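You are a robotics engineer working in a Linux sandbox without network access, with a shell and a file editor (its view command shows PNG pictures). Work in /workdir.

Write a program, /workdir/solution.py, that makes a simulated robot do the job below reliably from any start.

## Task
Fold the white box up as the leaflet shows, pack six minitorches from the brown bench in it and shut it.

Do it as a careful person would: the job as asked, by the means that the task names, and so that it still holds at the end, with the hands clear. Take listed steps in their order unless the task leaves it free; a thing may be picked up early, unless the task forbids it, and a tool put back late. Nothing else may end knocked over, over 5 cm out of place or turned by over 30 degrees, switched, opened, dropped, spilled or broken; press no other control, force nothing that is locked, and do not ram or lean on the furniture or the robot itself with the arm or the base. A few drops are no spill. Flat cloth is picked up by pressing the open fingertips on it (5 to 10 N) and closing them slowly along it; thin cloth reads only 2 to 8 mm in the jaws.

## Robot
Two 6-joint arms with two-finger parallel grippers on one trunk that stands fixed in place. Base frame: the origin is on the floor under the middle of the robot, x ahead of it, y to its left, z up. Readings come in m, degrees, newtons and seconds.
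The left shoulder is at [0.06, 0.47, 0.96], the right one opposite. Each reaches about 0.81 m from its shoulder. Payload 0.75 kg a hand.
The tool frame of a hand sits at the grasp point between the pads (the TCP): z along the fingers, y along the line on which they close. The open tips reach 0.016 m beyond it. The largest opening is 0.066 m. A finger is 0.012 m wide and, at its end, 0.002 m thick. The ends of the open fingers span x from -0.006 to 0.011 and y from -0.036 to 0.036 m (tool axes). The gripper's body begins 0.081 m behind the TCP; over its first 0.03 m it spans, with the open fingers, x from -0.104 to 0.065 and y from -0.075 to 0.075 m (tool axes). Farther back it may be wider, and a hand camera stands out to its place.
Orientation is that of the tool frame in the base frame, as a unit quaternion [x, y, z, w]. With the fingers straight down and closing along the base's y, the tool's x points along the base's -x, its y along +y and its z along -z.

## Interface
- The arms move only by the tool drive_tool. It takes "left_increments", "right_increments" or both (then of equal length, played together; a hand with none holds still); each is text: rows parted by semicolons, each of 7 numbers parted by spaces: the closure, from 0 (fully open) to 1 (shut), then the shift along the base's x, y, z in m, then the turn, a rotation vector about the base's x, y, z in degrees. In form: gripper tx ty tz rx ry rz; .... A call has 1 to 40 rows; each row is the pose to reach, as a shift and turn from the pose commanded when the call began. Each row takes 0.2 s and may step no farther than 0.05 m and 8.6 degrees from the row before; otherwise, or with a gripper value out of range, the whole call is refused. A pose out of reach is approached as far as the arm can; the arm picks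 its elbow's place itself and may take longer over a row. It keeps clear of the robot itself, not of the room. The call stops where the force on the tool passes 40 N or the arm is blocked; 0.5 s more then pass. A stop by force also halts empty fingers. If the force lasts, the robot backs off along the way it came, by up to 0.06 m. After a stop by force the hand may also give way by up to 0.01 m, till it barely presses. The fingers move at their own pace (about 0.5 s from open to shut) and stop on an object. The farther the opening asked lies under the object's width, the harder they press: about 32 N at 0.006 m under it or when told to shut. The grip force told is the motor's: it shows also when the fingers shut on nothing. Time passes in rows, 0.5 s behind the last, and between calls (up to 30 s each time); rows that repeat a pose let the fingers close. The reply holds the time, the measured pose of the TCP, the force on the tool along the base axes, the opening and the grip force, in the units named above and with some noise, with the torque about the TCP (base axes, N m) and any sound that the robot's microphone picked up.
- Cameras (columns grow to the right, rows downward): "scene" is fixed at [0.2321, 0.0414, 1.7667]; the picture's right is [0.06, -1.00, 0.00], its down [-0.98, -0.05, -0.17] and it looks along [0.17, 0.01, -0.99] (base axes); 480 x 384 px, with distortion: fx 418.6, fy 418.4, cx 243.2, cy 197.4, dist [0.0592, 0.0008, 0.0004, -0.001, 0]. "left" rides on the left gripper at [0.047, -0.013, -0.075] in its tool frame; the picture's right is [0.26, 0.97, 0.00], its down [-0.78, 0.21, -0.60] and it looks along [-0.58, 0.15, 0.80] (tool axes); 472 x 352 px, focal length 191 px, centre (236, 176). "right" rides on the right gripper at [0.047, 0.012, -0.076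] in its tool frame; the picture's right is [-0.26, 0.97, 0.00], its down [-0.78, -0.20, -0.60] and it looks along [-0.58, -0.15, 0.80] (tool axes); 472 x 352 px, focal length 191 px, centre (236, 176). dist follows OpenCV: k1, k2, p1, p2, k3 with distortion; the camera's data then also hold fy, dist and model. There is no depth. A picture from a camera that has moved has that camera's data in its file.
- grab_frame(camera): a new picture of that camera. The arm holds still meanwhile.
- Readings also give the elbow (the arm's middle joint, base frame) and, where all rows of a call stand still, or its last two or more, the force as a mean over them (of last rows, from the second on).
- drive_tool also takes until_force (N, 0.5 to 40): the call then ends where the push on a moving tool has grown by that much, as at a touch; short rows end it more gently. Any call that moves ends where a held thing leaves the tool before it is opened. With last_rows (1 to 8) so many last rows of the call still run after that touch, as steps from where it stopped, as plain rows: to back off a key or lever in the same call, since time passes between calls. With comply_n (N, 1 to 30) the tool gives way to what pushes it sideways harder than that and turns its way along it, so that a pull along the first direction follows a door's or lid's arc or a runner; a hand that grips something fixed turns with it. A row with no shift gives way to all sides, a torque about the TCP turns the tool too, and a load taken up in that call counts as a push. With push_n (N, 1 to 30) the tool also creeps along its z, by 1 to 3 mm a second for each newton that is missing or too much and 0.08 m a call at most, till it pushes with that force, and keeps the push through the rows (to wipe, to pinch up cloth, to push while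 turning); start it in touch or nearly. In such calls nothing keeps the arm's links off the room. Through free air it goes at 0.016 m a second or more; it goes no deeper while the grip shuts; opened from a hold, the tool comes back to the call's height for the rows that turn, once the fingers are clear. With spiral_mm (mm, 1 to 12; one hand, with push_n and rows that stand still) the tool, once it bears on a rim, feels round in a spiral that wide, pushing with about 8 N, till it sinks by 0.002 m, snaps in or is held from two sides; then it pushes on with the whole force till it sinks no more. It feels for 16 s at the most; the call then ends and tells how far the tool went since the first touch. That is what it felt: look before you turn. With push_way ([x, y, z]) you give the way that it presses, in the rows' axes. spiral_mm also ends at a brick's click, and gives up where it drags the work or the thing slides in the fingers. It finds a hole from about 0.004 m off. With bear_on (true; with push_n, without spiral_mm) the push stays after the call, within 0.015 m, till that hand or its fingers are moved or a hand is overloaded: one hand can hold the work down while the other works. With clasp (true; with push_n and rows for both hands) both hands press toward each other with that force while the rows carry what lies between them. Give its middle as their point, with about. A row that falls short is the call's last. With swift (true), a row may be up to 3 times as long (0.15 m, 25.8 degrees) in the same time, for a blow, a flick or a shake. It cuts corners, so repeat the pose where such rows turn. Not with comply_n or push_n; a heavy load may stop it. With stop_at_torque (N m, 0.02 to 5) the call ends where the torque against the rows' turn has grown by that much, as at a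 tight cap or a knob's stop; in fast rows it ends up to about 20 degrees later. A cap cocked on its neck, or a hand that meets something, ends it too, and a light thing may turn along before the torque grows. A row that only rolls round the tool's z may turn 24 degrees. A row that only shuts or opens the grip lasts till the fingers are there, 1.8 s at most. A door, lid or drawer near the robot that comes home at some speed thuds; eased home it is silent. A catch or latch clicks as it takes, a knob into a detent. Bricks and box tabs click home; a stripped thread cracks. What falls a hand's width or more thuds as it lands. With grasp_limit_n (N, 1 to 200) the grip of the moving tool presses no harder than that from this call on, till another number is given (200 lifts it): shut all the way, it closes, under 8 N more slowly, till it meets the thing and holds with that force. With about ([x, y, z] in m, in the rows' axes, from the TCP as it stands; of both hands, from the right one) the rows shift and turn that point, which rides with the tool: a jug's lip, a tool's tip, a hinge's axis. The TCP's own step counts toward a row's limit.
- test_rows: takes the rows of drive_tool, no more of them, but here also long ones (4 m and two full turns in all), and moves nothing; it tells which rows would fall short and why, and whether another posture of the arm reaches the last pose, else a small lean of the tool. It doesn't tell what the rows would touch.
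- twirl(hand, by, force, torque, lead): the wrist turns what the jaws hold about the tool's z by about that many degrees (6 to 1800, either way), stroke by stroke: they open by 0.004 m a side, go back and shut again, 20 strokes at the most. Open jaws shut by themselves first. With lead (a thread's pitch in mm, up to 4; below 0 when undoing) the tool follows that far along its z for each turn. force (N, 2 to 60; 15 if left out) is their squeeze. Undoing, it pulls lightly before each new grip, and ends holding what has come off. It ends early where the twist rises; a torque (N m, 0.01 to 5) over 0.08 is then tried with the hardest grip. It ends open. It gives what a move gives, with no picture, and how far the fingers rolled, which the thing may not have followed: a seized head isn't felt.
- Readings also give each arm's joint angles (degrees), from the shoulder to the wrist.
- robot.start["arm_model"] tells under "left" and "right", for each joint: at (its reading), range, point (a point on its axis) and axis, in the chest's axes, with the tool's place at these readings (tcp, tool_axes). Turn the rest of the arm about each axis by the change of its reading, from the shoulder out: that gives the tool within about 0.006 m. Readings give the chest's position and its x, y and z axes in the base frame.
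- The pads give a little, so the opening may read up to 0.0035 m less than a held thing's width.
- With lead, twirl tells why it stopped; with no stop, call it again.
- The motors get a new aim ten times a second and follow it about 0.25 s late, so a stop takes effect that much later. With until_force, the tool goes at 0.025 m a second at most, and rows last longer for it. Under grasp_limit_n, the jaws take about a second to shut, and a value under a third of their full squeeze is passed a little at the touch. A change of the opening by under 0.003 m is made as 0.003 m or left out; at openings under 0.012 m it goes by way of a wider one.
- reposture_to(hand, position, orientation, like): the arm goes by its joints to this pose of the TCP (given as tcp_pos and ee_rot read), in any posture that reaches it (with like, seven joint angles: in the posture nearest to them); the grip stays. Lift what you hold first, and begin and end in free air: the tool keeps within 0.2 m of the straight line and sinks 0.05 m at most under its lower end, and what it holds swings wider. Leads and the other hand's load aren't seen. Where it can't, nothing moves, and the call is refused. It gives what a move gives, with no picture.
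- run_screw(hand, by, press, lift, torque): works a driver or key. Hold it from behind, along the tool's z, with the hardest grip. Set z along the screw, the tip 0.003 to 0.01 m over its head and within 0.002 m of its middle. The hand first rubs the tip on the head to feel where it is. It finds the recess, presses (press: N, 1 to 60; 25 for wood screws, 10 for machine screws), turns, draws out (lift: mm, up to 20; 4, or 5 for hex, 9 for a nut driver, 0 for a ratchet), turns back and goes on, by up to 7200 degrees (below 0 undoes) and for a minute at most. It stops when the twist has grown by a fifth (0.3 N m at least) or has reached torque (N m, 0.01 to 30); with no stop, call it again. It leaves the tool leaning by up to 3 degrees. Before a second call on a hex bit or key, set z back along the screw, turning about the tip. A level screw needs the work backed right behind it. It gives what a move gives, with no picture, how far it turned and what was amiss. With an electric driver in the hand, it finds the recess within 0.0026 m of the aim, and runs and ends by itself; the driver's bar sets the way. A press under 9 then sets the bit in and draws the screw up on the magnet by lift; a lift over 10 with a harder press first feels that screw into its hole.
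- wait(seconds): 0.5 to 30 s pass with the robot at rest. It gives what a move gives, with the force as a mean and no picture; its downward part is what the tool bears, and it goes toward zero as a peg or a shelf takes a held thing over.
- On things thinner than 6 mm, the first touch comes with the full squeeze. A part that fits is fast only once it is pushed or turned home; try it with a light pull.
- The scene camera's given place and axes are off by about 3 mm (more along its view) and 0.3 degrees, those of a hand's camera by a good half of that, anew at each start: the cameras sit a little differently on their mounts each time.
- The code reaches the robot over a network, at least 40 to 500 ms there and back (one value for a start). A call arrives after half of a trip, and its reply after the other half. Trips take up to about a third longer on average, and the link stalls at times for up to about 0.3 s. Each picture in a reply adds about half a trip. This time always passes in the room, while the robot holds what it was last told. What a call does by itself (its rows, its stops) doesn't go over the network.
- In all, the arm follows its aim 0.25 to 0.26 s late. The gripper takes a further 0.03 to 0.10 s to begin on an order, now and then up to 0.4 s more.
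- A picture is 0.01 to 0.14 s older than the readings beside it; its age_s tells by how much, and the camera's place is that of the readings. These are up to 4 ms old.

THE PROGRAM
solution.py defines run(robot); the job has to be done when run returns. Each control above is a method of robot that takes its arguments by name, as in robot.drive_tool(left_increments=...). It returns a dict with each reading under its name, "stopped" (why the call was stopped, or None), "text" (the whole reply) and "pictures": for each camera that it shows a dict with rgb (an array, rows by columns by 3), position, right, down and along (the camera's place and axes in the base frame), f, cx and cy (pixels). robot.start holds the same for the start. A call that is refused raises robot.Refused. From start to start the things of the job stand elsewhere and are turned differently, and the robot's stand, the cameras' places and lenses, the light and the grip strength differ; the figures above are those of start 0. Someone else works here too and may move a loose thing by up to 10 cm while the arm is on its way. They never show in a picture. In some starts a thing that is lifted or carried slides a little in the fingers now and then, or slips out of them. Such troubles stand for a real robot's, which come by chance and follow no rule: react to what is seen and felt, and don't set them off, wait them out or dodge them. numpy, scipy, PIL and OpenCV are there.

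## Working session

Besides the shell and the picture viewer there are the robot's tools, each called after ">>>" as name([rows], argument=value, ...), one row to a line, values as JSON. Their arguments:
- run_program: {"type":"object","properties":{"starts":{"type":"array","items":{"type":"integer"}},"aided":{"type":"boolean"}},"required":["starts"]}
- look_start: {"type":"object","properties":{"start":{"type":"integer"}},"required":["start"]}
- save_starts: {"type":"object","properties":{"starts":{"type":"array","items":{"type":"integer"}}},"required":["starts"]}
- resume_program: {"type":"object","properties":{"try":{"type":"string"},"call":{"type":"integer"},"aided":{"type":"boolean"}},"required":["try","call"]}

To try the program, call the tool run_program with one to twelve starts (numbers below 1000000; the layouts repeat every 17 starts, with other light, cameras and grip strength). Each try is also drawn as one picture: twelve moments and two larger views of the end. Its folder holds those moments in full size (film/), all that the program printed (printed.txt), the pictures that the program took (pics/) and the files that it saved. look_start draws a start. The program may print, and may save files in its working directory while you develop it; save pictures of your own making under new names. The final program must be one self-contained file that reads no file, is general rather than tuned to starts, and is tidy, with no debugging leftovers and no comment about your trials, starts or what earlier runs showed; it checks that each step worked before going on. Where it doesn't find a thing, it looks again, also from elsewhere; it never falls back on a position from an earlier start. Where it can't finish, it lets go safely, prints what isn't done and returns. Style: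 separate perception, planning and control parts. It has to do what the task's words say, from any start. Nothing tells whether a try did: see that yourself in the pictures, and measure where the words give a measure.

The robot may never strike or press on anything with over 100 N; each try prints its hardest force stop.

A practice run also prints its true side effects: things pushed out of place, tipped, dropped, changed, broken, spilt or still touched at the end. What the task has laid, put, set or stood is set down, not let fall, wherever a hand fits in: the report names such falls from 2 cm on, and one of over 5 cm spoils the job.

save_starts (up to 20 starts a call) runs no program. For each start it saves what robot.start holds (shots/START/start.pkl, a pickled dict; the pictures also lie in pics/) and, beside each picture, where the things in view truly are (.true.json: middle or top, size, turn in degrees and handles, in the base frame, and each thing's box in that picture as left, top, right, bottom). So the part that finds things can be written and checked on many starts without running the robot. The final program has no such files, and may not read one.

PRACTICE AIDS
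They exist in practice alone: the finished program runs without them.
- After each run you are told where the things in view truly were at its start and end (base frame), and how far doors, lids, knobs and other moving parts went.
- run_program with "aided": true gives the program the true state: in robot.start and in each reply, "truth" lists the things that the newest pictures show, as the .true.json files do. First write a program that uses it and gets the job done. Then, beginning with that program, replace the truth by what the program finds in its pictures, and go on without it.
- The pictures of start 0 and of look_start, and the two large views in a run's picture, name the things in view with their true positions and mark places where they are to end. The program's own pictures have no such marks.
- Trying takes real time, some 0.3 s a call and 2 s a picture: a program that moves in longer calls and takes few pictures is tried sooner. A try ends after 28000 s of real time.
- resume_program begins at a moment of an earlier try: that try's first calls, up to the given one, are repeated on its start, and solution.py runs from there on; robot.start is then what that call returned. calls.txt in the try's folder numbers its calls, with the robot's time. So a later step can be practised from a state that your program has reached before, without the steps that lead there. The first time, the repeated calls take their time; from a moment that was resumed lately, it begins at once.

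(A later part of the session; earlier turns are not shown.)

```bash
cd /workdir && ls && wc -l src/* && cat mk.sh && cat out.sh && cat exp/dev.py
```

```text
__pycache__
exp
mk.sh
mont.py
out.sh
pics
runs
shots
solution.py
src
src_old1
src_old2
start0
v
   351 src/a_geom.py
   462 src/b_see.py
   339 src/c_plan.py
   206 src/d_ctl.py
   791 src/e_job.py
  2149 total
#!/bin/sh
# mk.sh first last [run-prefix]  (steps first..last-1; from that run's mark) ; or mk.sh eN run mark
cd /workdir; cat src/[a-f]_*.py exp/dev.py > solution.py
case $1 in e*) cat exp/$1.py >> solution.py; R=$2; M=$3;; *) echo "def main(robot): steps(robot,$1,$2)" >> solution.py; R=$3; M=$1;; esac
if [ -n "$R" ]; then f=$(ls runs/$R*/mark_$M.pkl); echo "STATE='$(base64 -w0 $f)'" >> solution.py; grep "MARK $M " $(dirname $f)/trace.txt; echo $f; else echo "STATE=None" >> solution.py; fi
python3 -m py_compile solution.py
#!/bin/sh
# out.sh [run prefix]: traces of the newest run (or of that one)
n=${1:-$(ls -d /workdir/runs/*/ | tail -1 | xargs basename | cut -c1-3)}
for d in /workdir/runs/$n*/; do echo "== $(basename $d)"; cat $d/trace.txt; done

import pickle, time, builtins, traceback
np.set_printoptions(precision=1,suppress=True,linewidth=200)
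NAMES={'left side':'near side','right side':'far side','left back ear':'near back ear','left front ear':'near front ear','right back ear':'far back ear','right front ear':'far front ear','back wall':'back','front wall':'front','wall top':'ridge','inner wall':'inner','lid':'lid','lid flap':'flap','left lid wing':'near wing','right lid wing':'far wing'}
def print(*a,**k):
    with open('trace.txt','a') as f: builtins.print(*a,file=f)
    if a and str(a[0]).startswith(('TROUBLE','!','A mishap','Not yet','Giving','The ')): builtins.print(*a)
def short(n): return ''.join(w[0] for w in n.split()).upper() if ' ' in n else n
class Rec:
    def __init__(s,robot):
        s.base=0; s.r=robot; s.start=robot.start; s.log=[('start',{},robot.start)]; s.Refused=robot.Refused; s.truth={}; s.tbox=None; s.fresh=set(); s.t=0; s.eat(robot.start)
    def eat(s,r):
        s.t=r.get('time_s',s.t)
        if 'truth' in r: s.fresh=set()
        for t in r.get('truth',[]):
            if t['name']=='white box': s.tbox=t
            elif t['name'].startswith('white box') and 'now' in t: s.truth[NAMES[t['name'][10:]]]=t['now']; s.fresh.add(NAMES[t['name'][10:]])
    def __getattr__(s,n):
        f=getattr(s.r,n)
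        def g(**k):
            r=f(**k); s.log.append((n,k,r)); s.eat(r)
            odd=[l for l in r.get('text','').split('\n') if l and not l.startswith(('left_','right_','chest','time','left j','right j','stops so far','truth'))]
            if odd and n!='grab_frame': print('   #%d SAYS'%s.ncalls(),[o[:110] for o in odd])
            return r
        return g
    def note(s,*a): s.log.append(('note',{},a))
    def ncalls(s): return s.base+sum(1 for l in s.log if l[0] not in('note','start'))
    def save(s):
        for l in s.log:
            if l[0]!='note' and 'pictures' in l[2]:
                for p in l[2]['pictures'].values(): p['rgb']=np.asarray(p['rgb'],np.uint8)
        pickle.dump(s.log,open('log.pkl','wb'))
def truebox(r):
    b=r.tbox
    return '%d %d %d y%d t%d'%(*np.round(np.array(b['centre'])*1000),b['yaw'],b['tilt']) if b else ''
def tell(job,tag):
    rig=job.rig; r=rig.robot; Bi=inverse(rig.belief.box()); o=[]
    for h in HANDS:
        p=carry(Bi@rig.tool(h),TIP)*1000
        if p[2]<250 and abs(p[1])<400: o.append('%s%s e%s g%.1f/%.0f F%.0f'%(h[0],np.round(p).astype(int),np.round(Bi[:3,:3]@rig.error(h)*1000).astype(int),rig.arms[h].gap*1000,rig.squeeze(h),rig.force(h)[2]))
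    print('#%d %.0fs'%(r.ncalls(),r.t),tag,*o,'|',truebox(r),' '.join('%s%.0f'%(short(n),a) for n,a in r.truth.items() if abs(a)>2 and n in r.fresh))
Skills.tell=tell
REC=[None]
_observe=Belief.observe
def observe(B,view,q,gaps):
    r=REC[0]
    if r is None: return _observe(B,view,q,gaps)
    r.note('belief',view.name,{k:(v.copy() if hasattr(v,'copy') else v) for k,v in B.__dict__.items() if k!='chains'},q,gaps,r.ncalls(),dict(r.truth),r.tbox)
    ok=_observe(B,view,q,gaps); b=B.x[:3]; t=r.tbox
    err='d(%.0f %.0f %.0f)'%(*(b[:2]-t['centre'][:2])*1000,np.degrees(b[2])-t['yaw']) if t else '(%.0f %.0f %.0f)'%(*b[:2]*1000,np.degrees(b[2]))
    print('  see#%d'%r.ncalls(),view.name,'ok' if ok else 'BAD','%.2f x%.0f'%B.last[:2],B.last[2] if len(B.last[2])>1 else '',err,' '.join('%s%.0f%s'%(short(n),a,'/%.0f'%r.truth[n] if n in r.fresh else '') for n,a in B.angles().items() if abs(a)>2 and B.doubt(n)>0.1))
    return ok
Belief.observe=observe
def mark(rig,name):
    r=rig.robot
    blob=pickle.dumps((rig.__dict__|{'robot':None,'troubles':None,'reply':{k:v for k,v in rig.reply.items() if k not in('pictures','truth')},'arms':{h:a.__dict__|{'chain':a.chain.__dict__} for h,a in rig.arms.items()},'belief':{k:v for k,v in rig.belief.__dict__.items() if k!='chains'}},r.ncalls(),r.truth,r.tbox))
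    open('mark_%s.pkl'%name,'wb').write(blob); print('MARK',name,r.ncalls())
def restore(robot):
    import base64
    d,robot.base,robot.truth,robot.tbox=pickle.loads(base64.b64decode(STATE))
    def make(c,d): o=c.__new__(c); o.__dict__.update(d); return o
    arms={h:make(Arm,a|{'chain':make(Chain,a['chain'])}) for h,a in d['arms'].items()}
    return make(Rig,{'clicks':0}|d|{'robot':robot,'troubles':(Trouble,robot.Refused),'arms':arms,'belief':make(Belief,d['belief']|{'chains':{h:a.chain for h,a in arms.items()}})})
def steps(robot,first=0,last=99):
    rig=restore(robot) if STATE else Rig(robot); skills=Skills(rig)
    if not STATE: skills.begin()
    for k,step in list(enumerate(steps_of(rig)))[first:last]:
        mark(rig,str(k)); print('STEP',k,step[0],'%.0fs'%robot.t); skills.carry_out(*step)
    mark(rig,'end')
    for side in HANDS: skills.fly(side,PARK[side])
    print('The end')
def run(robot):
    r=REC[0]=Rec(robot)
    try: main(r)
    except Trouble as e: print('TROUBLE',e)
    except Exception: print('TROUBLE',traceback.format_exc()[-900:])
    finally: r.save()
```

```bash
cd /workdir && cat src/a_geom.py src/b_see.py
```

```text
import functools
import itertools
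import re

import cv2
import numpy as np
from scipy.ndimage import map_coordinates
from scipy.spatial import ConvexHull
from scipy.spatial.transform import Rotation

MM = 0.001
HANDS = ("left", "right")
BENCH = 0.74
UP = np.array([0.0, 0.0, 1.0])


class Trouble(Exception):
    """A step that could not be brought about."""


def other_hand(side):
    return HANDS[1 - HANDS.index(side)]


# ======================================================================================
# Geometry (poses are 4 x 4 matrices, in metres)
# ======================================================================================

def unit(v):
    v = np.asarray(v, float)
    return v / np.linalg.norm(v)


def cross(a, b):
    return np.array([a[1] * b[2] - a[2] * b[1], a[2] * b[0] - a[0] * b[2], a[0] * b[1] - a[1] * b[0]])


def spin(rotvec):
    return cv2.Rodrigues(np.asarray(rotvec, float))[0]


def turn(axis, degrees):
    return spin(unit(axis) * np.radians(degrees))


def rotvec(R):
    return Rotation.from_matrix(R).as_rotvec()


def pose(p=(0, 0, 0), R=None):
    T = np.eye(4)
    T[:3, 3] = p
    if R is not None:
        T[:3, :3] = R
    return T


def inverse(T):
    return pose(-T[:3, :3].T @ T[:3, 3], T[:3, :3].T)


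def carry(T, points):
    return np.asarray(points, float) @ T[:3, :3].T + T[:3, 3]


def nudge(six):
    """The pose of a small shift (first three) and turn (last three)."""
    return pose(six[:3], spin(six[3:]))


def blend(A, B, share):
    R = spin(rotvec(B[:3, :3] @ A[:3, :3].T) * share) @ A[:3, :3]
    return pose(A[:3, 3] + share * (B[:3, 3] - A[:3, 3]), R)


def axes(z, y):
    """Tool axes from the way the fingers point and, roughly, the line they close on."""
    z = unit(z)
    y = unit(np.asarray(y, float) - z * np.dot(y, z))
    return np.column_stack([cross(y, z), y, z])


def angle_between(A, B):
    return np.degrees(np.arccos(np.clip((np.trace(B[:3, :3] @ A[:3, :3].T) - 1) / 2, -1, 1)))


def sin(degrees):
    return np.sin(np.radians(degrees))


def cos(degrees):
    return np.cos(np.radians(degrees))


def wrap(radians):
    return (radians + np.pi) % (2 * np.pi) - np.pi


class Solid:
    """A convex body, kept as its corners and the planes that bound it."""

    def __init__(self, corners):
        self.corners = np.asarray(corners, float)
        hull = ConvexHull(self.corners)
        self.planes = np.unique(hull.equations.round(7), axis=0)
        self.edges = {tuple(sorted(set(hull.simplices[i]) & set(hull.simplices[j])))
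                      for i, around in enumerate(hull.neighbors) for j in around
                      if hull.equations[i, :3] @ hull.equations[j, :3] < 0.999}

    @functools.cache
    def skin(self, spacing):
        """Points along its edges."""
        ends = [self.corners[list(edge)] for edge in self.edges]
        return np.concatenate([np.linspace(a, b, int(np.linalg.norm(b - a) / spacing) + 2) for a, b in ends])

    def hit(self, origins, rays):
        """How far each ray goes till it enters; infinite where it passes by."""
        slope = np.atleast_2d(rays) @ self.planes[:, :3].T
        slope[np.abs(slope) < 1e-9] = 1e-9
        reach = -(origins @ self.planes[:, :3].T + self.planes[:, 3]) / slope
        enter = np.where(slope < 0, reach, -np.inf).max(1)
        leave = np.where(slope > 0, reach, np.inf).min(1)
        return np.where((enter < leave) & (leave > 0), enter, np.inf)

    def distance(self, points):
        """A lower bound of the distance to each point; below zero inside."""
        return (points @ self.planes[:, :3].T + self.planes[:, 3]).max(-1)


# ======================================================================================
# Model of the arms
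# ======================================================================================

JOINT_LOW = np.radians([-175, -104, 2, -175, -105, -175])
JOINT_HIGH = np.radians([175, 70, 178, 175, 126, 175])


def _about_y(a):
    c, s = np.cos(a), np.sin(a)
    return np.array([[c, 0, s], [0, 1, 0], [-s, 0, c]])


def _about_z(a):
    c, s = np.cos(a), np.sin(a)
    return np.array([[c, -s, 0], [s, c, 0], [0, 0, 1]])


class Chain:
    """Kinematics of one arm: shoulder, elbow and a spherical wrist."""

    UPPER = np.array([0.0598, 0.0, 0.3])
    FORE, HAND = 0.2996, 0.1997

    def __init__(self, side, start):
        self.sign = -1.0 if side == "left" else 1.0
        self.shoulder = np.array(start["arm_model"][side]["point"][1]) + np.array(start["chest position"])

    def links(self, q):
        """The tool's pose, the elbow, the wrist and the six joint axes."""
        upper = _about_z(self.sign * q[0]) @ _about_y(q[1])
        fore = upper @ _about_y(q[2])
        pitch = fore @ _about_z(self.sign * q[3]) @ _about_y(q[4])
        elbow = self.shoulder + upper @ self.UPPER
        wrist = elbow + fore[:, 2] * self.FORE
        tool = pose(wrist + pitch[:, 2] * self.HAND, pitch @ _about_z(self.sign * q[5]))
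        lines = np.array([self.sign * UP, upper[:, 1], upper[:, 1], self.sign * fore[:, 2], pitch[:, 1],
                          self.sign * pitch[:, 2]])
        return tool, elbow, wrist, lines

    def tool(self, q):
        return self.links(q)[0]

    def jacobian(self, q):
        tool, elbow, wrist, lines = self.links(q)
        pivots = np.array([self.shoulder, self.shoulder, elbow, wrist, wrist, wrist])
        return np.vstack([np.cross(lines, tool[:3, 3] - pivots).T, lines.T])

    def levers(self, q):
        """For each joint, the lever arms of weights at the elbow, the wrist and the tool."""
        tool, elbow, wrist, lines = self.links(q)
        pivots = np.array([self.shoulder, self.shoulder, elbow, wrist, wrist, wrist])
        out = np.array([-np.cross(lines, p - pivots)[:, 2] for p in (elbow, wrist, tool[:3, 3])]).T
        out[2:, 0] = 0
        return out

    def joints(self, T):
        """Joint angles for a pose, with the elbow up and the wrist bent down; None if too far."""
        w = T[:3, 3] - T[:3, 2] * self.HAND - self.shoulder
        span, upper, offset = np.linalg.norm(w), np.linalg.norm(self.UPPER), np.arctan2(self.UPPER[0], self.UPPER[2])
        if not 0.08 < span < upper + self.FORE - 1e-4:
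            return None
        swing = np.arctan2(w[1], w[0])
        lift = np.arctan2(np.hypot(w[0], w[1]), w[2]) - offset
        lift -= np.arccos((upper ** 2 + span ** 2 - self.FORE ** 2) / (2 * upper * span))
        bend = np.pi + offset - np.arccos((upper ** 2 + self.FORE ** 2 - span ** 2) / (2 * upper * self.FORE))
        M = (_about_z(swing) @ _about_y(lift + bend)).T @ T[:3, :3]
        return np.array([self.sign * swing, lift, bend, self.sign * np.arctan2(M[1, 2], M[0, 2]),
                         np.arccos(np.clip(M[2, 2], -1, 1)), self.sign * np.arctan2(M[2, 1], -M[2, 0])])


def joint_room(q):
    """How far joint angles are from their limits, the stretched arm and the straight wrist (radians); below zero if too near."""
    if q is None:
        return -1.0
    return min((q - JOINT_LOW - 0.05).min(), (JOINT_HIGH - 0.02 - q).min(), (q[2] - 0.35) / 3, q[4] - 0.1)


def read_pose(reply, side):
    return pose(reply[side + "_tcp_pos"], Rotation.from_quat(reply[side + "_ee_rot"]).as_matrix())


def read_joints(chain, reply, side):
    """The joint angles of a reply, sharpened by the finer reading of the tool's pose."""
    q = np.radians(np.delete(reply[side + "_joint angles"], 2))
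    tool, read = chain.tool(q), read_pose(reply, side)
    weight = 1 / np.array([0.1 * MM] * 3 + [0.0007] * 3)
    misfit = np.r_[read[:3, 3] - tool[:3, 3], rotvec(read[:3, :3] @ tool[:3, :3].T)] * weight
    J = chain.jacobian(q) * weight[:, None]
    return q + np.linalg.solve(J.T @ J + np.eye(6) / 0.0005 ** 2, J.T @ misfit)


OPEN_GAP = 0.066
FINGER = np.array([(x, y, z) for z, xs, ys in ((16, (-2.6, 7.4), (0.2, 2.2)), (-36, (-21, 19), (5, 23)),
                                               (-55, (-27, 30), (7, 26)), (-81, (-20, 26), (7, 26)))
                   for x in xs for y in ys]) * MM
TIP = np.array([2.4, 0, 16]) * MM


def finger_corners(gap, sign):
    return (FINGER + [0, gap / 2, 0]) * [1, sign, 1]


def _block(xs, ys, zs):
    return Solid(np.array([(x, y, z) for x in xs for y in ys for z in zs]) * MM)


FINGERS = {sign: Solid(finger_corners(0, sign)) for sign in (1, -1)}
RAIL = _block((-26, 30), (-77, 77), (-112, -79))
MOTOR = _block((-30, 30), (-30, 30), (-215, -112))
BULGE = _block((-106, -30), (-25, 25), (-150, -92))
CAMERA = _block((40, 68), (-28, 28), (-105, -72))
FOREARM = _block((-28, 28), (-28, 28), (-20, 320))


TRUNK_FRONT, TRUNK_TOP = 0.171, 0.866


def hand_bodies(tool, gap):
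    fingers = [(FINGERS[sign], tool @ pose([0, sign * gap / 2, 0])) for sign in (1, -1)]
    return fingers + [(solid, tool) for solid in (RAIL, MOTOR, BULGE, CAMERA)]


def arm_bodies(chain, q, tool, gap):
    _, elbow, wrist, lines = chain.links(q)
    return hand_bodies(tool, gap) + [(FOREARM, pose(elbow, axes(wrist - elbow, lines[2]))),
                                     (FOREARM, pose(chain.shoulder, axes(elbow - chain.shoulder, lines[2])))]


# ======================================================================================
# Model of the box (its frame: the middle of the floor at bench level, x across the floor's
# long side and away from the robot, y toward the lid)
# ======================================================================================

CARD = 2.7 * MM


class Panel:
    def __init__(self, parent, hinge, outward, outline):
        self.parent = parent
        self.hinge = np.array([hinge[0] * MM, hinge[1] * MM, CARD / 2])
        self.outward = np.array([*outward, 0.0])
        self.axis = cross(self.outward, UP)
        self.outline = np.array(outline) * MM
        self.solid = Solid([(*p, z) for p in self.outline for z in (0, CARD)])
        points, along = [], []
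        for a, b in zip(self.outline, np.roll(self.outline, -1, 0)):
            count = int(np.linalg.norm(b - a) / (4.5 * MM))
            for k in range(count if count > 1 else 0):
                for z in (0, CARD):
                    points.append([*(a + (b - a) * (k + 0.75) / (count + 0.5)), z])
                    along.append([*unit(b - a), 0])
        self.rim, self.rim_along = np.array(points), np.array(along)

    def fold(self, degrees):
        R = turn(self.axis, degrees)
        return pose(self.hinge - R @ self.hinge, R)


def _panels():
    def across(*half):
        return list(half) + [(-x, y) for x, y in half[::-1]]

    panels = {
        "floor": Panel(None, (0, 0), (0, 1), across((101.5, -86.5), (101.5, 86.5))),
        "front": Panel("floor", (0, -86.5), (0, -1), across((102.5, -134.7), (102.5, -86.5))),
        "ridge": Panel("front", (0, -134.7), (0, -1), across((99, -141.4), (99, -134.7))),
        "inner": Panel("ridge", (0, -141.4), (0, -1), across((96, -189), (99, -141.4))),
        "back": Panel("floor", (0, 86.5), (0, 1), across((101.5, 86.5), (101.5, 134.7))),
        "lid": Panel("back", (0, 134.7), (0, 1), across((97.5, 134.7), (97.5, 298))),
        "flap": Panel("lid", (0, 298), (0, 1), across((92, 298), (80, 336))),
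    }
    for name, s in (("near", -1), ("far", 1)):
        def sided(*outline):
            return [(s * x, y) for x, y in outline]

        panels[name + " side"] = Panel("floor", (s * 101.5, 0), (s, 0),
                                       sided((101.5, -83), (149.6, -83), (149.6, 83), (101.5, 83)))
        panels[name + " front ear"] = Panel(name + " side", (0, -83), (0, -1),
                                            sided((104, -83), (148, -83), (148, -124), (138, -144), (104, -144)))
        panels[name + " back ear"] = Panel(name + " side", (0, 83), (0, 1),
                                           sided((104, 83), (147, 83), (147, 119), (138, 137.5), (104, 137.5)))
        panels[name + " wing"] = Panel("lid", (s * 97.3, 0), (s, 0),
                                       sided((97.3, 290.5), (137, 275), (137, 182), (127.5, 163), (114, 147),
                                             (97.3, 138.5)))
    return panels


PANELS = _panels()
CREASES = [name for name in PANELS if name != "floor"]


def _is_cut(name):
    """For each point of a panel's rim, whether the card is cut there and not creased."""
    rim, cut = PANELS[name].rim, True
    for other in CREASES:
        if name in (other, PANELS[other].parent):
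            cut &= np.abs((rim - PANELS[other].hinge) @ PANELS[other].outward) > 0.5 * MM
    return cut


IS_CUT = np.concatenate([_is_cut(name) for name in PANELS])


def unfold(angles, base=np.eye(4)):
    """Where each panel of the flat blank is carried by the given crease angles (degrees)."""
    frames = {"floor": base}
    for name in CREASES:
        frames[name] = frames[PANELS[name].parent] @ PANELS[name].fold(angles.get(name, 0.0))
    return frames


TORCH = Solid(np.array([(sx * x, sy * y, z) for x, y, z in ((37, 11, 3), (33, 15, 3), (37, 11, 16), (33, 15, 16), (33, 11, 0), (33, 11, 19))
                        for sx in (1, -1) for sy in (1, -1)]) * MM)


def lying(x, y, yaw, level=BENCH):
    return pose([x, y, level], _about_z(yaw))


def heading(T):
    return np.arctan2(T[1, 0], T[0, 0])


# ======================================================================================
# Perception
# ======================================================================================

def _mount(sign):
    R = np.array([[0.2564 * sign, -0.7755, -0.5769], [0.9666, 0.2057 * sign, 0.153 * sign], [0.0, -0.5968, 0.8023]])
    return pose([0.047, -0.0128 * sign, -0.0752], Rotation.from_matrix(R).as_matrix())


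GOOD_FIT = 0.6
SURPRISE = 45.0
CREEP = np.radians(1.2)
MOUNT = {"left": _mount(1), "right": _mount(-1)}


class View:
    """A picture, with its camera's lens and the place that came with it."""

    def __init__(self, name, data):
        self.name = name
        self.rgb = np.asarray(data["rgb"], np.float32)
        R = np.column_stack([data["right"], data["down"], data["along"]])
        self.told = pose(data["position"], Rotation.from_matrix(R).as_matrix())
        self.focal = np.array([data["f"], data.get("fy", data["f"])])
        self.centre = np.array([data["cx"], data["cy"]])
        self.dist = np.asarray(data.get("dist", np.zeros(5)), float)

    def _distort(self, xy):
        k1, k2, p1, p2, k3 = self.dist
        x, y = xy[..., 0], xy[..., 1]
        r = x * x + y * y
        s = 1 + r * (k1 + r * (k2 + r * k3))
        return np.stack([x * s + 2 * p1 * x * y + p2 * (r + 2 * x * x),
                         y * s + p1 * (r + 2 * y * y) + 2 * p2 * x * y], -1)

    def pixels(self, camera, points):
        local = carry(inverse(camera), points)
        xy = local[..., :2] / np.maximum(local[..., 2:], 1e-3)
        return (self._distort(np.clip(xy, -3, 3)) if self.dist.any() else xy) * self.focal + self.centre

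    def rays(self, camera, pixels):
        seen = (pixels - self.centre) / self.focal
        xy = seen.copy()
        for _ in range(4 if self.dist.any() else 0):
< truncated lines 398-507 >
...) == owner, -1, 1)[:, None]
    keep = (meets(-0.05) == owner) & (meets(0.05) < 0) & (meets(1.5) < 0) & (meets(3) < 0)
    inner = meets(-2.5)
    keep &= (inner >= 0) & (inner < len(names))
    return owner[keep], flat[keep], pixels[keep], normals[keep], np.hypot(0.9, view.focal[0] * 0.9 * MM / depth[keep])


def pallor(colours):
    """A level that is high on card, lit or shaded, and low on the browns of the bench and the cut edges."""
    return colours @ np.array([-1.25, 1, 1], np.float32)


def warmth(colours):
    return np.log(colours + 5) @ np.array([1, -0.5, -0.5], np.float32)


def card_ends(inner, outer):
    """Whether the first colours are those of card and the second brown."""
    return ((warmth(outer) > warmth(inner) + 0.12) & (inner.min(-1) > 50) & (inner.max(-1) < 1.6 * inner.min(-1))
            & (outer[..., 0] > 30) & (outer[..., 1] < 1.15 * outer[..., 0]))


def surfaces(view):
    """For each pixel: 1 where it is pale like card, -1 where it is brown like the bench, else 0."""
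    rgb = cv2.GaussianBlur(view.rgb, (0, 0), 0.7) + 5
    warm, green, low = rgb[..., 0] / rgb[..., 2], rgb[..., 1] / np.sqrt(rgb[..., 0] * rgb[..., 2]), rgb.min(-1)
    white = np.percentile(low, 99.5)
    bright = (low > 0.7 * white) & (rgb.max(-1) < 252)
    if not bright.any():
        return np.zeros_like(low)
    warm, green = np.log(warm / np.median(warm[bright])), np.abs(np.log(green / np.median(green[bright])))
    card = (np.abs(warm) < 0.15) & (green < 0.08) & (low > 0.42 * white)
    bench = (warm > 0.22) & (warm < 0.95) & (green < 0.13) & (rgb[..., 0] > 0.16 * white)
    return card.astype(np.float32) - bench


def find_box(view, camera, angles, near, yaws):
    """The pose at which the box's silhouette best parts card from bench."""
    cell, half = 4 * MM, 100
    xs, ys = near[0] + cell * np.arange(-half - 70, half + 71), near[1] + cell * np.arange(-half - 90, half + 91)
    grid = np.stack([*np.meshgrid(xs, ys, indexing="ij"), np.full((len(xs), len(ys)), BENCH)], -1)
    pixels = view.pixels(camera, grid).astype(np.float32) - 0.5
    top = cv2.remap(surfaces(view), pixels[..., 0], pixels[..., 1], cv2.INTER_LINEAR)
    eye, found = camera[:3, 3], []
    for yaw in yaws:
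        shape = np.zeros((2 * half + 1, 2 * half + 1), np.uint8)
        for name, frame in unfold(angles, lying(*near, yaw)).items():
            rays = carry(frame, PANELS[name].solid.corners) - eye
            spots = (eye + rays * (BENCH - eye[2]) / rays[:, 2:])[:, :2]
            cv2.fillConvexPoly(shape, cv2.convexHull(np.int32(16 * ((spots - near) / cell + half))[:, ::-1].copy()), 1, shift=4)
        band = np.ones((7, 7), np.uint8)
        inside, ring = shape - cv2.erode(shape, band), cv2.dilate(shape, band) - shape
        template = (0.15 * shape + inside - 1.3 * ring).astype(np.float32)
        scores = cv2.matchTemplate(top, template, cv2.TM_CCORR) / np.abs(template).sum()
        i, j = np.unravel_index(scores.argmax(), scores.shape)
        found.append((scores[i, j], xs[i + half], ys[j + half], yaw))
    return lying(*max(found)[1:])


def find_torches(view, camera):
    """The poses of the torches in a picture, each with whether it shows whole; dark panels tell touching ones apart."""
    eye, middle = camera[:3, 3], BENCH + 10 * MM
    ways = np.array([[cos(a), sin(a)] for a in range(0, 360, 10)])

    def flatten(rays):
        return (eye + rays * (middle - eye[2]) / rays[:, 2:])[:, :2]

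    def fit(spots):
        reach = (spots @ ways.T).max(0)

        def misfit(x):
            return ((flatten(carry(lying(*x[:3]), TORCH.corners) - eye) @ ways.T).max(0) + x[3] - reach) / MM

        centre, (length, width), degrees = cv2.minAreaRect(np.float32(spots / MM))
        x = np.array([*np.array(centre) * MM, np.radians(degrees + 90 * (length < width)), 0])
        for scale in (4, 1.5):
            x, _ = robust_fit(misfit, x, np.diag([1, 1, 1, 1 / (0.3 * MM) ** 2]), x * [1, 1, 1, 0], scale, 1.0)
        return lying(*x[:3]), np.sqrt(np.mean(misfit(x) ** 2)) < 3

    def spots_of(mask):
        rays = view.rays(camera, (np.argwhere(mask)[:, ::-1] + 0.5) / 2)
        return flatten(rays[rays[:, 2] < -0.15])

    def area(spots):
        return cv2.contourArea(cv2.convexHull(np.float32(spots / MM))) if len(spots) > 30 else 0

    def parts(mask):
        count, labels = cv2.connectedComponents(np.uint8(mask))
        return [labels == k for k in range(1, count) if (labels == k).sum() > 60]

    def off_panel(spots, panel):
        centre, sides, degrees = cv2.minAreaRect(np.float32(panel / MM))
        along = (spots / MM - centre) @ _about_z(np.radians(degrees + 90 * (sides[0] < sides[1])))[:2, :2]
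        return (np.abs(along) / [38, 15]).max(1)

    rgb = cv2.resize(view.rgb, None, fx=2, fy=2, interpolation=cv2.INTER_LINEAR) + 8
    found = []
    for green in parts(rgb[..., 1] > 1.45 * np.maximum(rgb[..., 0], rgb[..., 2])):
        spots = spots_of(green)
        groups = [spots]
        if area(spots) > 3600:
            hull = cv2.fillConvexPoly(np.zeros(green.shape, np.uint8), cv2.convexHull(np.int32(np.argwhere(green)[:, ::-1])), 1)
            dark = np.uint8((hull > 0) & (rgb[..., 1] < 0.45 * np.median(rgb[green, 1])) & (rgb[..., 2] > 0.85 * rgb[..., 0]))
            panels = [p for p in map(spots_of, parts(cv2.morphologyEx(dark, cv2.MORPH_OPEN, np.ones((3, 3))))) if area(p) > 250]
            if len(panels) > 1:
                owner = np.argmin([off_panel(spots, panel) for panel in panels], 0)
                groups = [spots[owner == k] for k in range(len(panels))]
        found += [fit(group) for group in groups if area(group) > 400]
    return found


class Belief:
    """One Gaussian estimate of the box's pose and creases, the arms' errors and the scene camera's error."""

    def __init__(self, chains):
        self.chains = chains
        self.mounts = dict(MOUNT)
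        spread = {"box": [0.02, 0.02, 0.1], "creases": [1e-4] * len(CREASES),
                  "scene": [3 * MM, 3 * MM, 6 * MM, 0.005, 0.005, 0.005]}
        for side in HANDS:
            spread[side + " stand"] = [4 * MM, 4 * MM, 0.5 * MM]
            spread[side + " joints"] = np.radians([0.7, 0.7, 0.7, 1.5, 2, 3.5])
            spread[side + " flex"] = np.radians([0.4, 0.6, 0.8, 0.8])
            spread[side + " hand"] = [0.5 * MM] * 3 + [0.002] * 3
            spread[side + " local"] = [0.6 * MM] * 3 + [0.002] * 3
        ends = np.cumsum([len(v) for v in spread.values()])
        self.at = {name: np.arange(end - len(v), end) for (name, v), end in zip(spread.items(), ends)}
        self.x = np.zeros(ends[-1])
        self.cov = np.diag(np.concatenate(list(spread.values())) ** 2)
        self.seen_from = {side: None for side in HANDS}
        self.states = [{}]

    # ---- what is believed

    def box(self, x=None):
        return lying(*(self.x[self.at["box"]] if x is None else x))

    def angles(self):
        return dict(zip(CREASES, np.degrees(self.x[self.at["creases"]])))

    def angle(self, name):
        return self.angles()[name]

    def doubt(self, name):
        k = self.at["creases"][CREASES.index(name)]
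        return np.degrees(np.sqrt(self.cov[k, k]))

    def frames(self):
        return unfold(self.angles(), self.box())

    def _hand_errors(self, side, q):
        """How the state bears on the error of a tool's pose, in the tool's own axes."""
        chain = self.chains[side]
        R = chain.tool(q)[:3, :3]
        J = np.kron(np.eye(2), R.T) @ chain.jacobian(q)
        H = np.zeros((6, len(self.x)))
        H[:3, self.at[side + " stand"]] = R.T
        H[:, self.at[side + " joints"]] = J
        H[:, self.at[side + " flex"]] = (J * chain.levers(q).sum(1))[:, 1:5]
        H[:, self.at[side + " hand"]] = np.eye(6)
        H[:, self.at[side + " local"]] = np.eye(6)
        return H

    def tool(self, side, q):
        """Where the tool truly is when the joints read q."""
        return self.chains[side].tool(q) @ nudge(self._hand_errors(side, q) @ self.x)

    def joints(self, side, T):
        """What the joints must read for the tool to be truly at T; None if it is too far."""
        chain = self.chains[side]
        q = chain.joints(T)
        for _ in range(2):
            if q is not None:
                q = chain.joints(T @ inverse(nudge(self._hand_errors(side, q) @ self.x)))
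        return q

    # ---- what changes it

    def _reset(self, k, value, sigma):
        self.cov[k, :] = self.cov[:, k] = 0
        self.x[k], self.cov[k, k] = value, sigma ** 2

    def place_box(self, T, sigma=0.01):
        for k, value, s in zip(self.at["box"], (*T[:2, 3], heading(T)), (sigma, sigma, sigma / 0.15)):
            self._reset(k, value, s)

    def shift_box(self, shift):
        self.x[self.at["box"][:2]] += shift[:2]

    def loosen_box(self, sigma):
        k = self.at["box"]
        self.cov[k, k] += np.array([sigma, sigma, sigma / 0.12]) ** 2

    def expect(self, angles, sigma):
        """Take these creases to stand at these angles, give or take sigma degrees."""
        for name, degrees in angles.items():
            self._reset(self.at["creases"][CREASES.index(name)], np.radians(degrees), np.radians(sigma))
        self.states = [{}]

    def suspect(self, *states):
        """Take some creases to stand near one of these sets of angles, till a picture tells which."""
        self.expect(states[0], 10)
        self.states = states

    def _camera(self, view, q):
        """The camera's pose as a function of six error terms, and how the state bears on those."""
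        if view.name == "scene":
            H = np.zeros((6, len(self.x)))
            H[:, self.at["scene"]] = np.eye(6)
            return (lambda e: view.told @ nudge(e)), H
        read = self.chains[view.name].tool(q[view.name])
        return (lambda e: read @ nudge(e) @ self.mounts[view.name]), self._hand_errors(view.name, q[view.name])

    def camera(self, view, q):
        place, H = self._camera(view, q)
        return place(H @ self.x)

    def _forget_local(self, side, q):
        if self.seen_from[side] is not None:
            keep = np.exp(-np.abs(q - self.seen_from[side]).sum() / 1.5)
            k = self.at[side + " local"]
            self.x[k] *= keep
            self.cov[k, :] *= keep
            self.cov[:, k] *= keep
            self.cov[k, k] += (1 - keep ** 2) * np.array([0.6 * MM] * 3 + [0.002] * 3) ** 2
        self.seen_from[side] = q

    def screens(self, q, gaps):
        """The solids of both hands and forearms, where they are believed to be."""
        return [body for side in HANDS for body in arm_bodies(self.chains[side], q[side], self.tool(side, q[side]), gaps[side])]

    def _fit(self, view, place, screens, loose, centre, information):
        """Fit the camera's error, the box's pose and the loose creases to a picture.

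        Gives the share of the outline that was found, the fitted values and what the picture told of them.
        """
        angles = self.angles()

        def frames_at(z):
            return unfold({**angles, **dict(zip(loose, np.degrees(z[9:])))}, self.box(z[6:9]))

        def misfit(z):
            T = np.array(list(frames_at(z).values()))[owner]
            points = np.einsum("nij,nj->ni", T[:, :3, :3], flat) + T[:, :3, 3]
            return ((view.pixels(place(z[:6]), points) - seen) * normals).sum(1) / blur

        z = centre
        for radius in (8, 5, 3, 3) if view.name == "scene" else (22, 13, 7, 4, 3):
            camera = place(z[:6])
            owner, flat, pixels, normals, blur = box_outline(view, camera, frames_at(z), screens)
            found = view.steps(pixels, normals, radius, pallor, card_ends)
            seen = pixels + normals * np.nan_to_num(found)[:, None]
            good = np.isfinite(found) & (first_hits(screens, camera[:3, 3], view.rays(camera, seen - 3 * normals))[0] < 0)
            if good.sum() < 12:
                return 0.0, z, None
            within, beyond = view.colours(pixels - 2.5 * normals), view.colours(pixels + 3.5 * normals)
            card = np.nanmedian(within[good], 0)
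            telling = good | card_ends(card, within) | (beyond > 0.72 * card).all(1) | card_ends(within, beyond)
            owner, flat, normals, seen, blur = owner[good], flat[good], normals[good], seen[good], blur[good]
            z, told = robust_fit(misfit, z, information, centre, radius / 6, 1.0, rounds=3)
        return (np.abs(misfit(z)) < 0.8).sum() / max(telling.sum(), len(good) / 3), z, told

    def observe(self, view, q, gaps):
        """Learn from the box's outline in a picture; gives False, and learns nothing, where it does not fit the belief."""
        if view.name != "scene":
            self._forget_local(view.name, q[view.name])
        place, H = self._camera(view, q)
        loose = [name for name in CREASES if self.doubt(name) > 0.02]
        k = self.at["creases"][[CREASES.index(name) for name in loose]]
        self.cov[k, k] += CREEP ** 2
        H = np.vstack([H, np.eye(len(self.x))[np.r_[self.at["box"], k]]])
        spread = H @ self.cov @ H.T
        information, eye = np.linalg.inv(spread), self.camera(view, q)[:3, 3]
        screens = [(solid, frame) for solid, frame in self.screens(q, gaps) if solid.distance(carry(inverse(frame), eye)) > 0]
        fits = []
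        for state in self.states:
            x = self.x.copy()
            x[self.at["creases"]] = np.radians(list({**self.angles(), **state}.values()))
            fits.append((*self._fit(view, place, screens, loose, H @ x, information), x))
        share, z, told, x = max(fits, key=lambda fit: fit[0])
        change = z - H @ x
        self.last = share, change @ information @ change, [round(float(f[0]), 2) for f in fits]  #dev
        if share < GOOD_FIT or change @ information @ change > SURPRISE:
            return False
        gain = self.cov @ H.T @ information
        self.x, self.states = x + gain @ change, [{}]
        self.cov = self.cov - gain @ (spread - np.linalg.inv(told + information)) @ gain.T
        self.cov = (self.cov + self.cov.T) / 2
        return True

    def follow(self, view, q, gaps):
        """Learn from a picture, if need be taking the box to have moved a little."""
        if self.observe(view, q, gaps):
            return True
        self.loosen_box(0.02)
        return self.observe(view, q, gaps) and self.cov[self.at["box"][:2], self.at["box"][:2]].max() < (8 * MM) ** 2

    def search(self, view, q, gaps, most_turn):
        """Learn from a picture in which the box may be anywhere, turned by up to so many degrees."""
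        known = self.box()
        yaws = heading(known) + np.radians(np.arange(-most_turn, most_turn + 1, 4))
        for state in self.states:
            self.place_box(find_box(view, self.camera(view, q), {**self.angles(), **state}, known[:2, 3], yaws), 0.02)
            if self.observe(view, q, gaps):
                return True
        self.place_box(known, 0.02)
        return False
```

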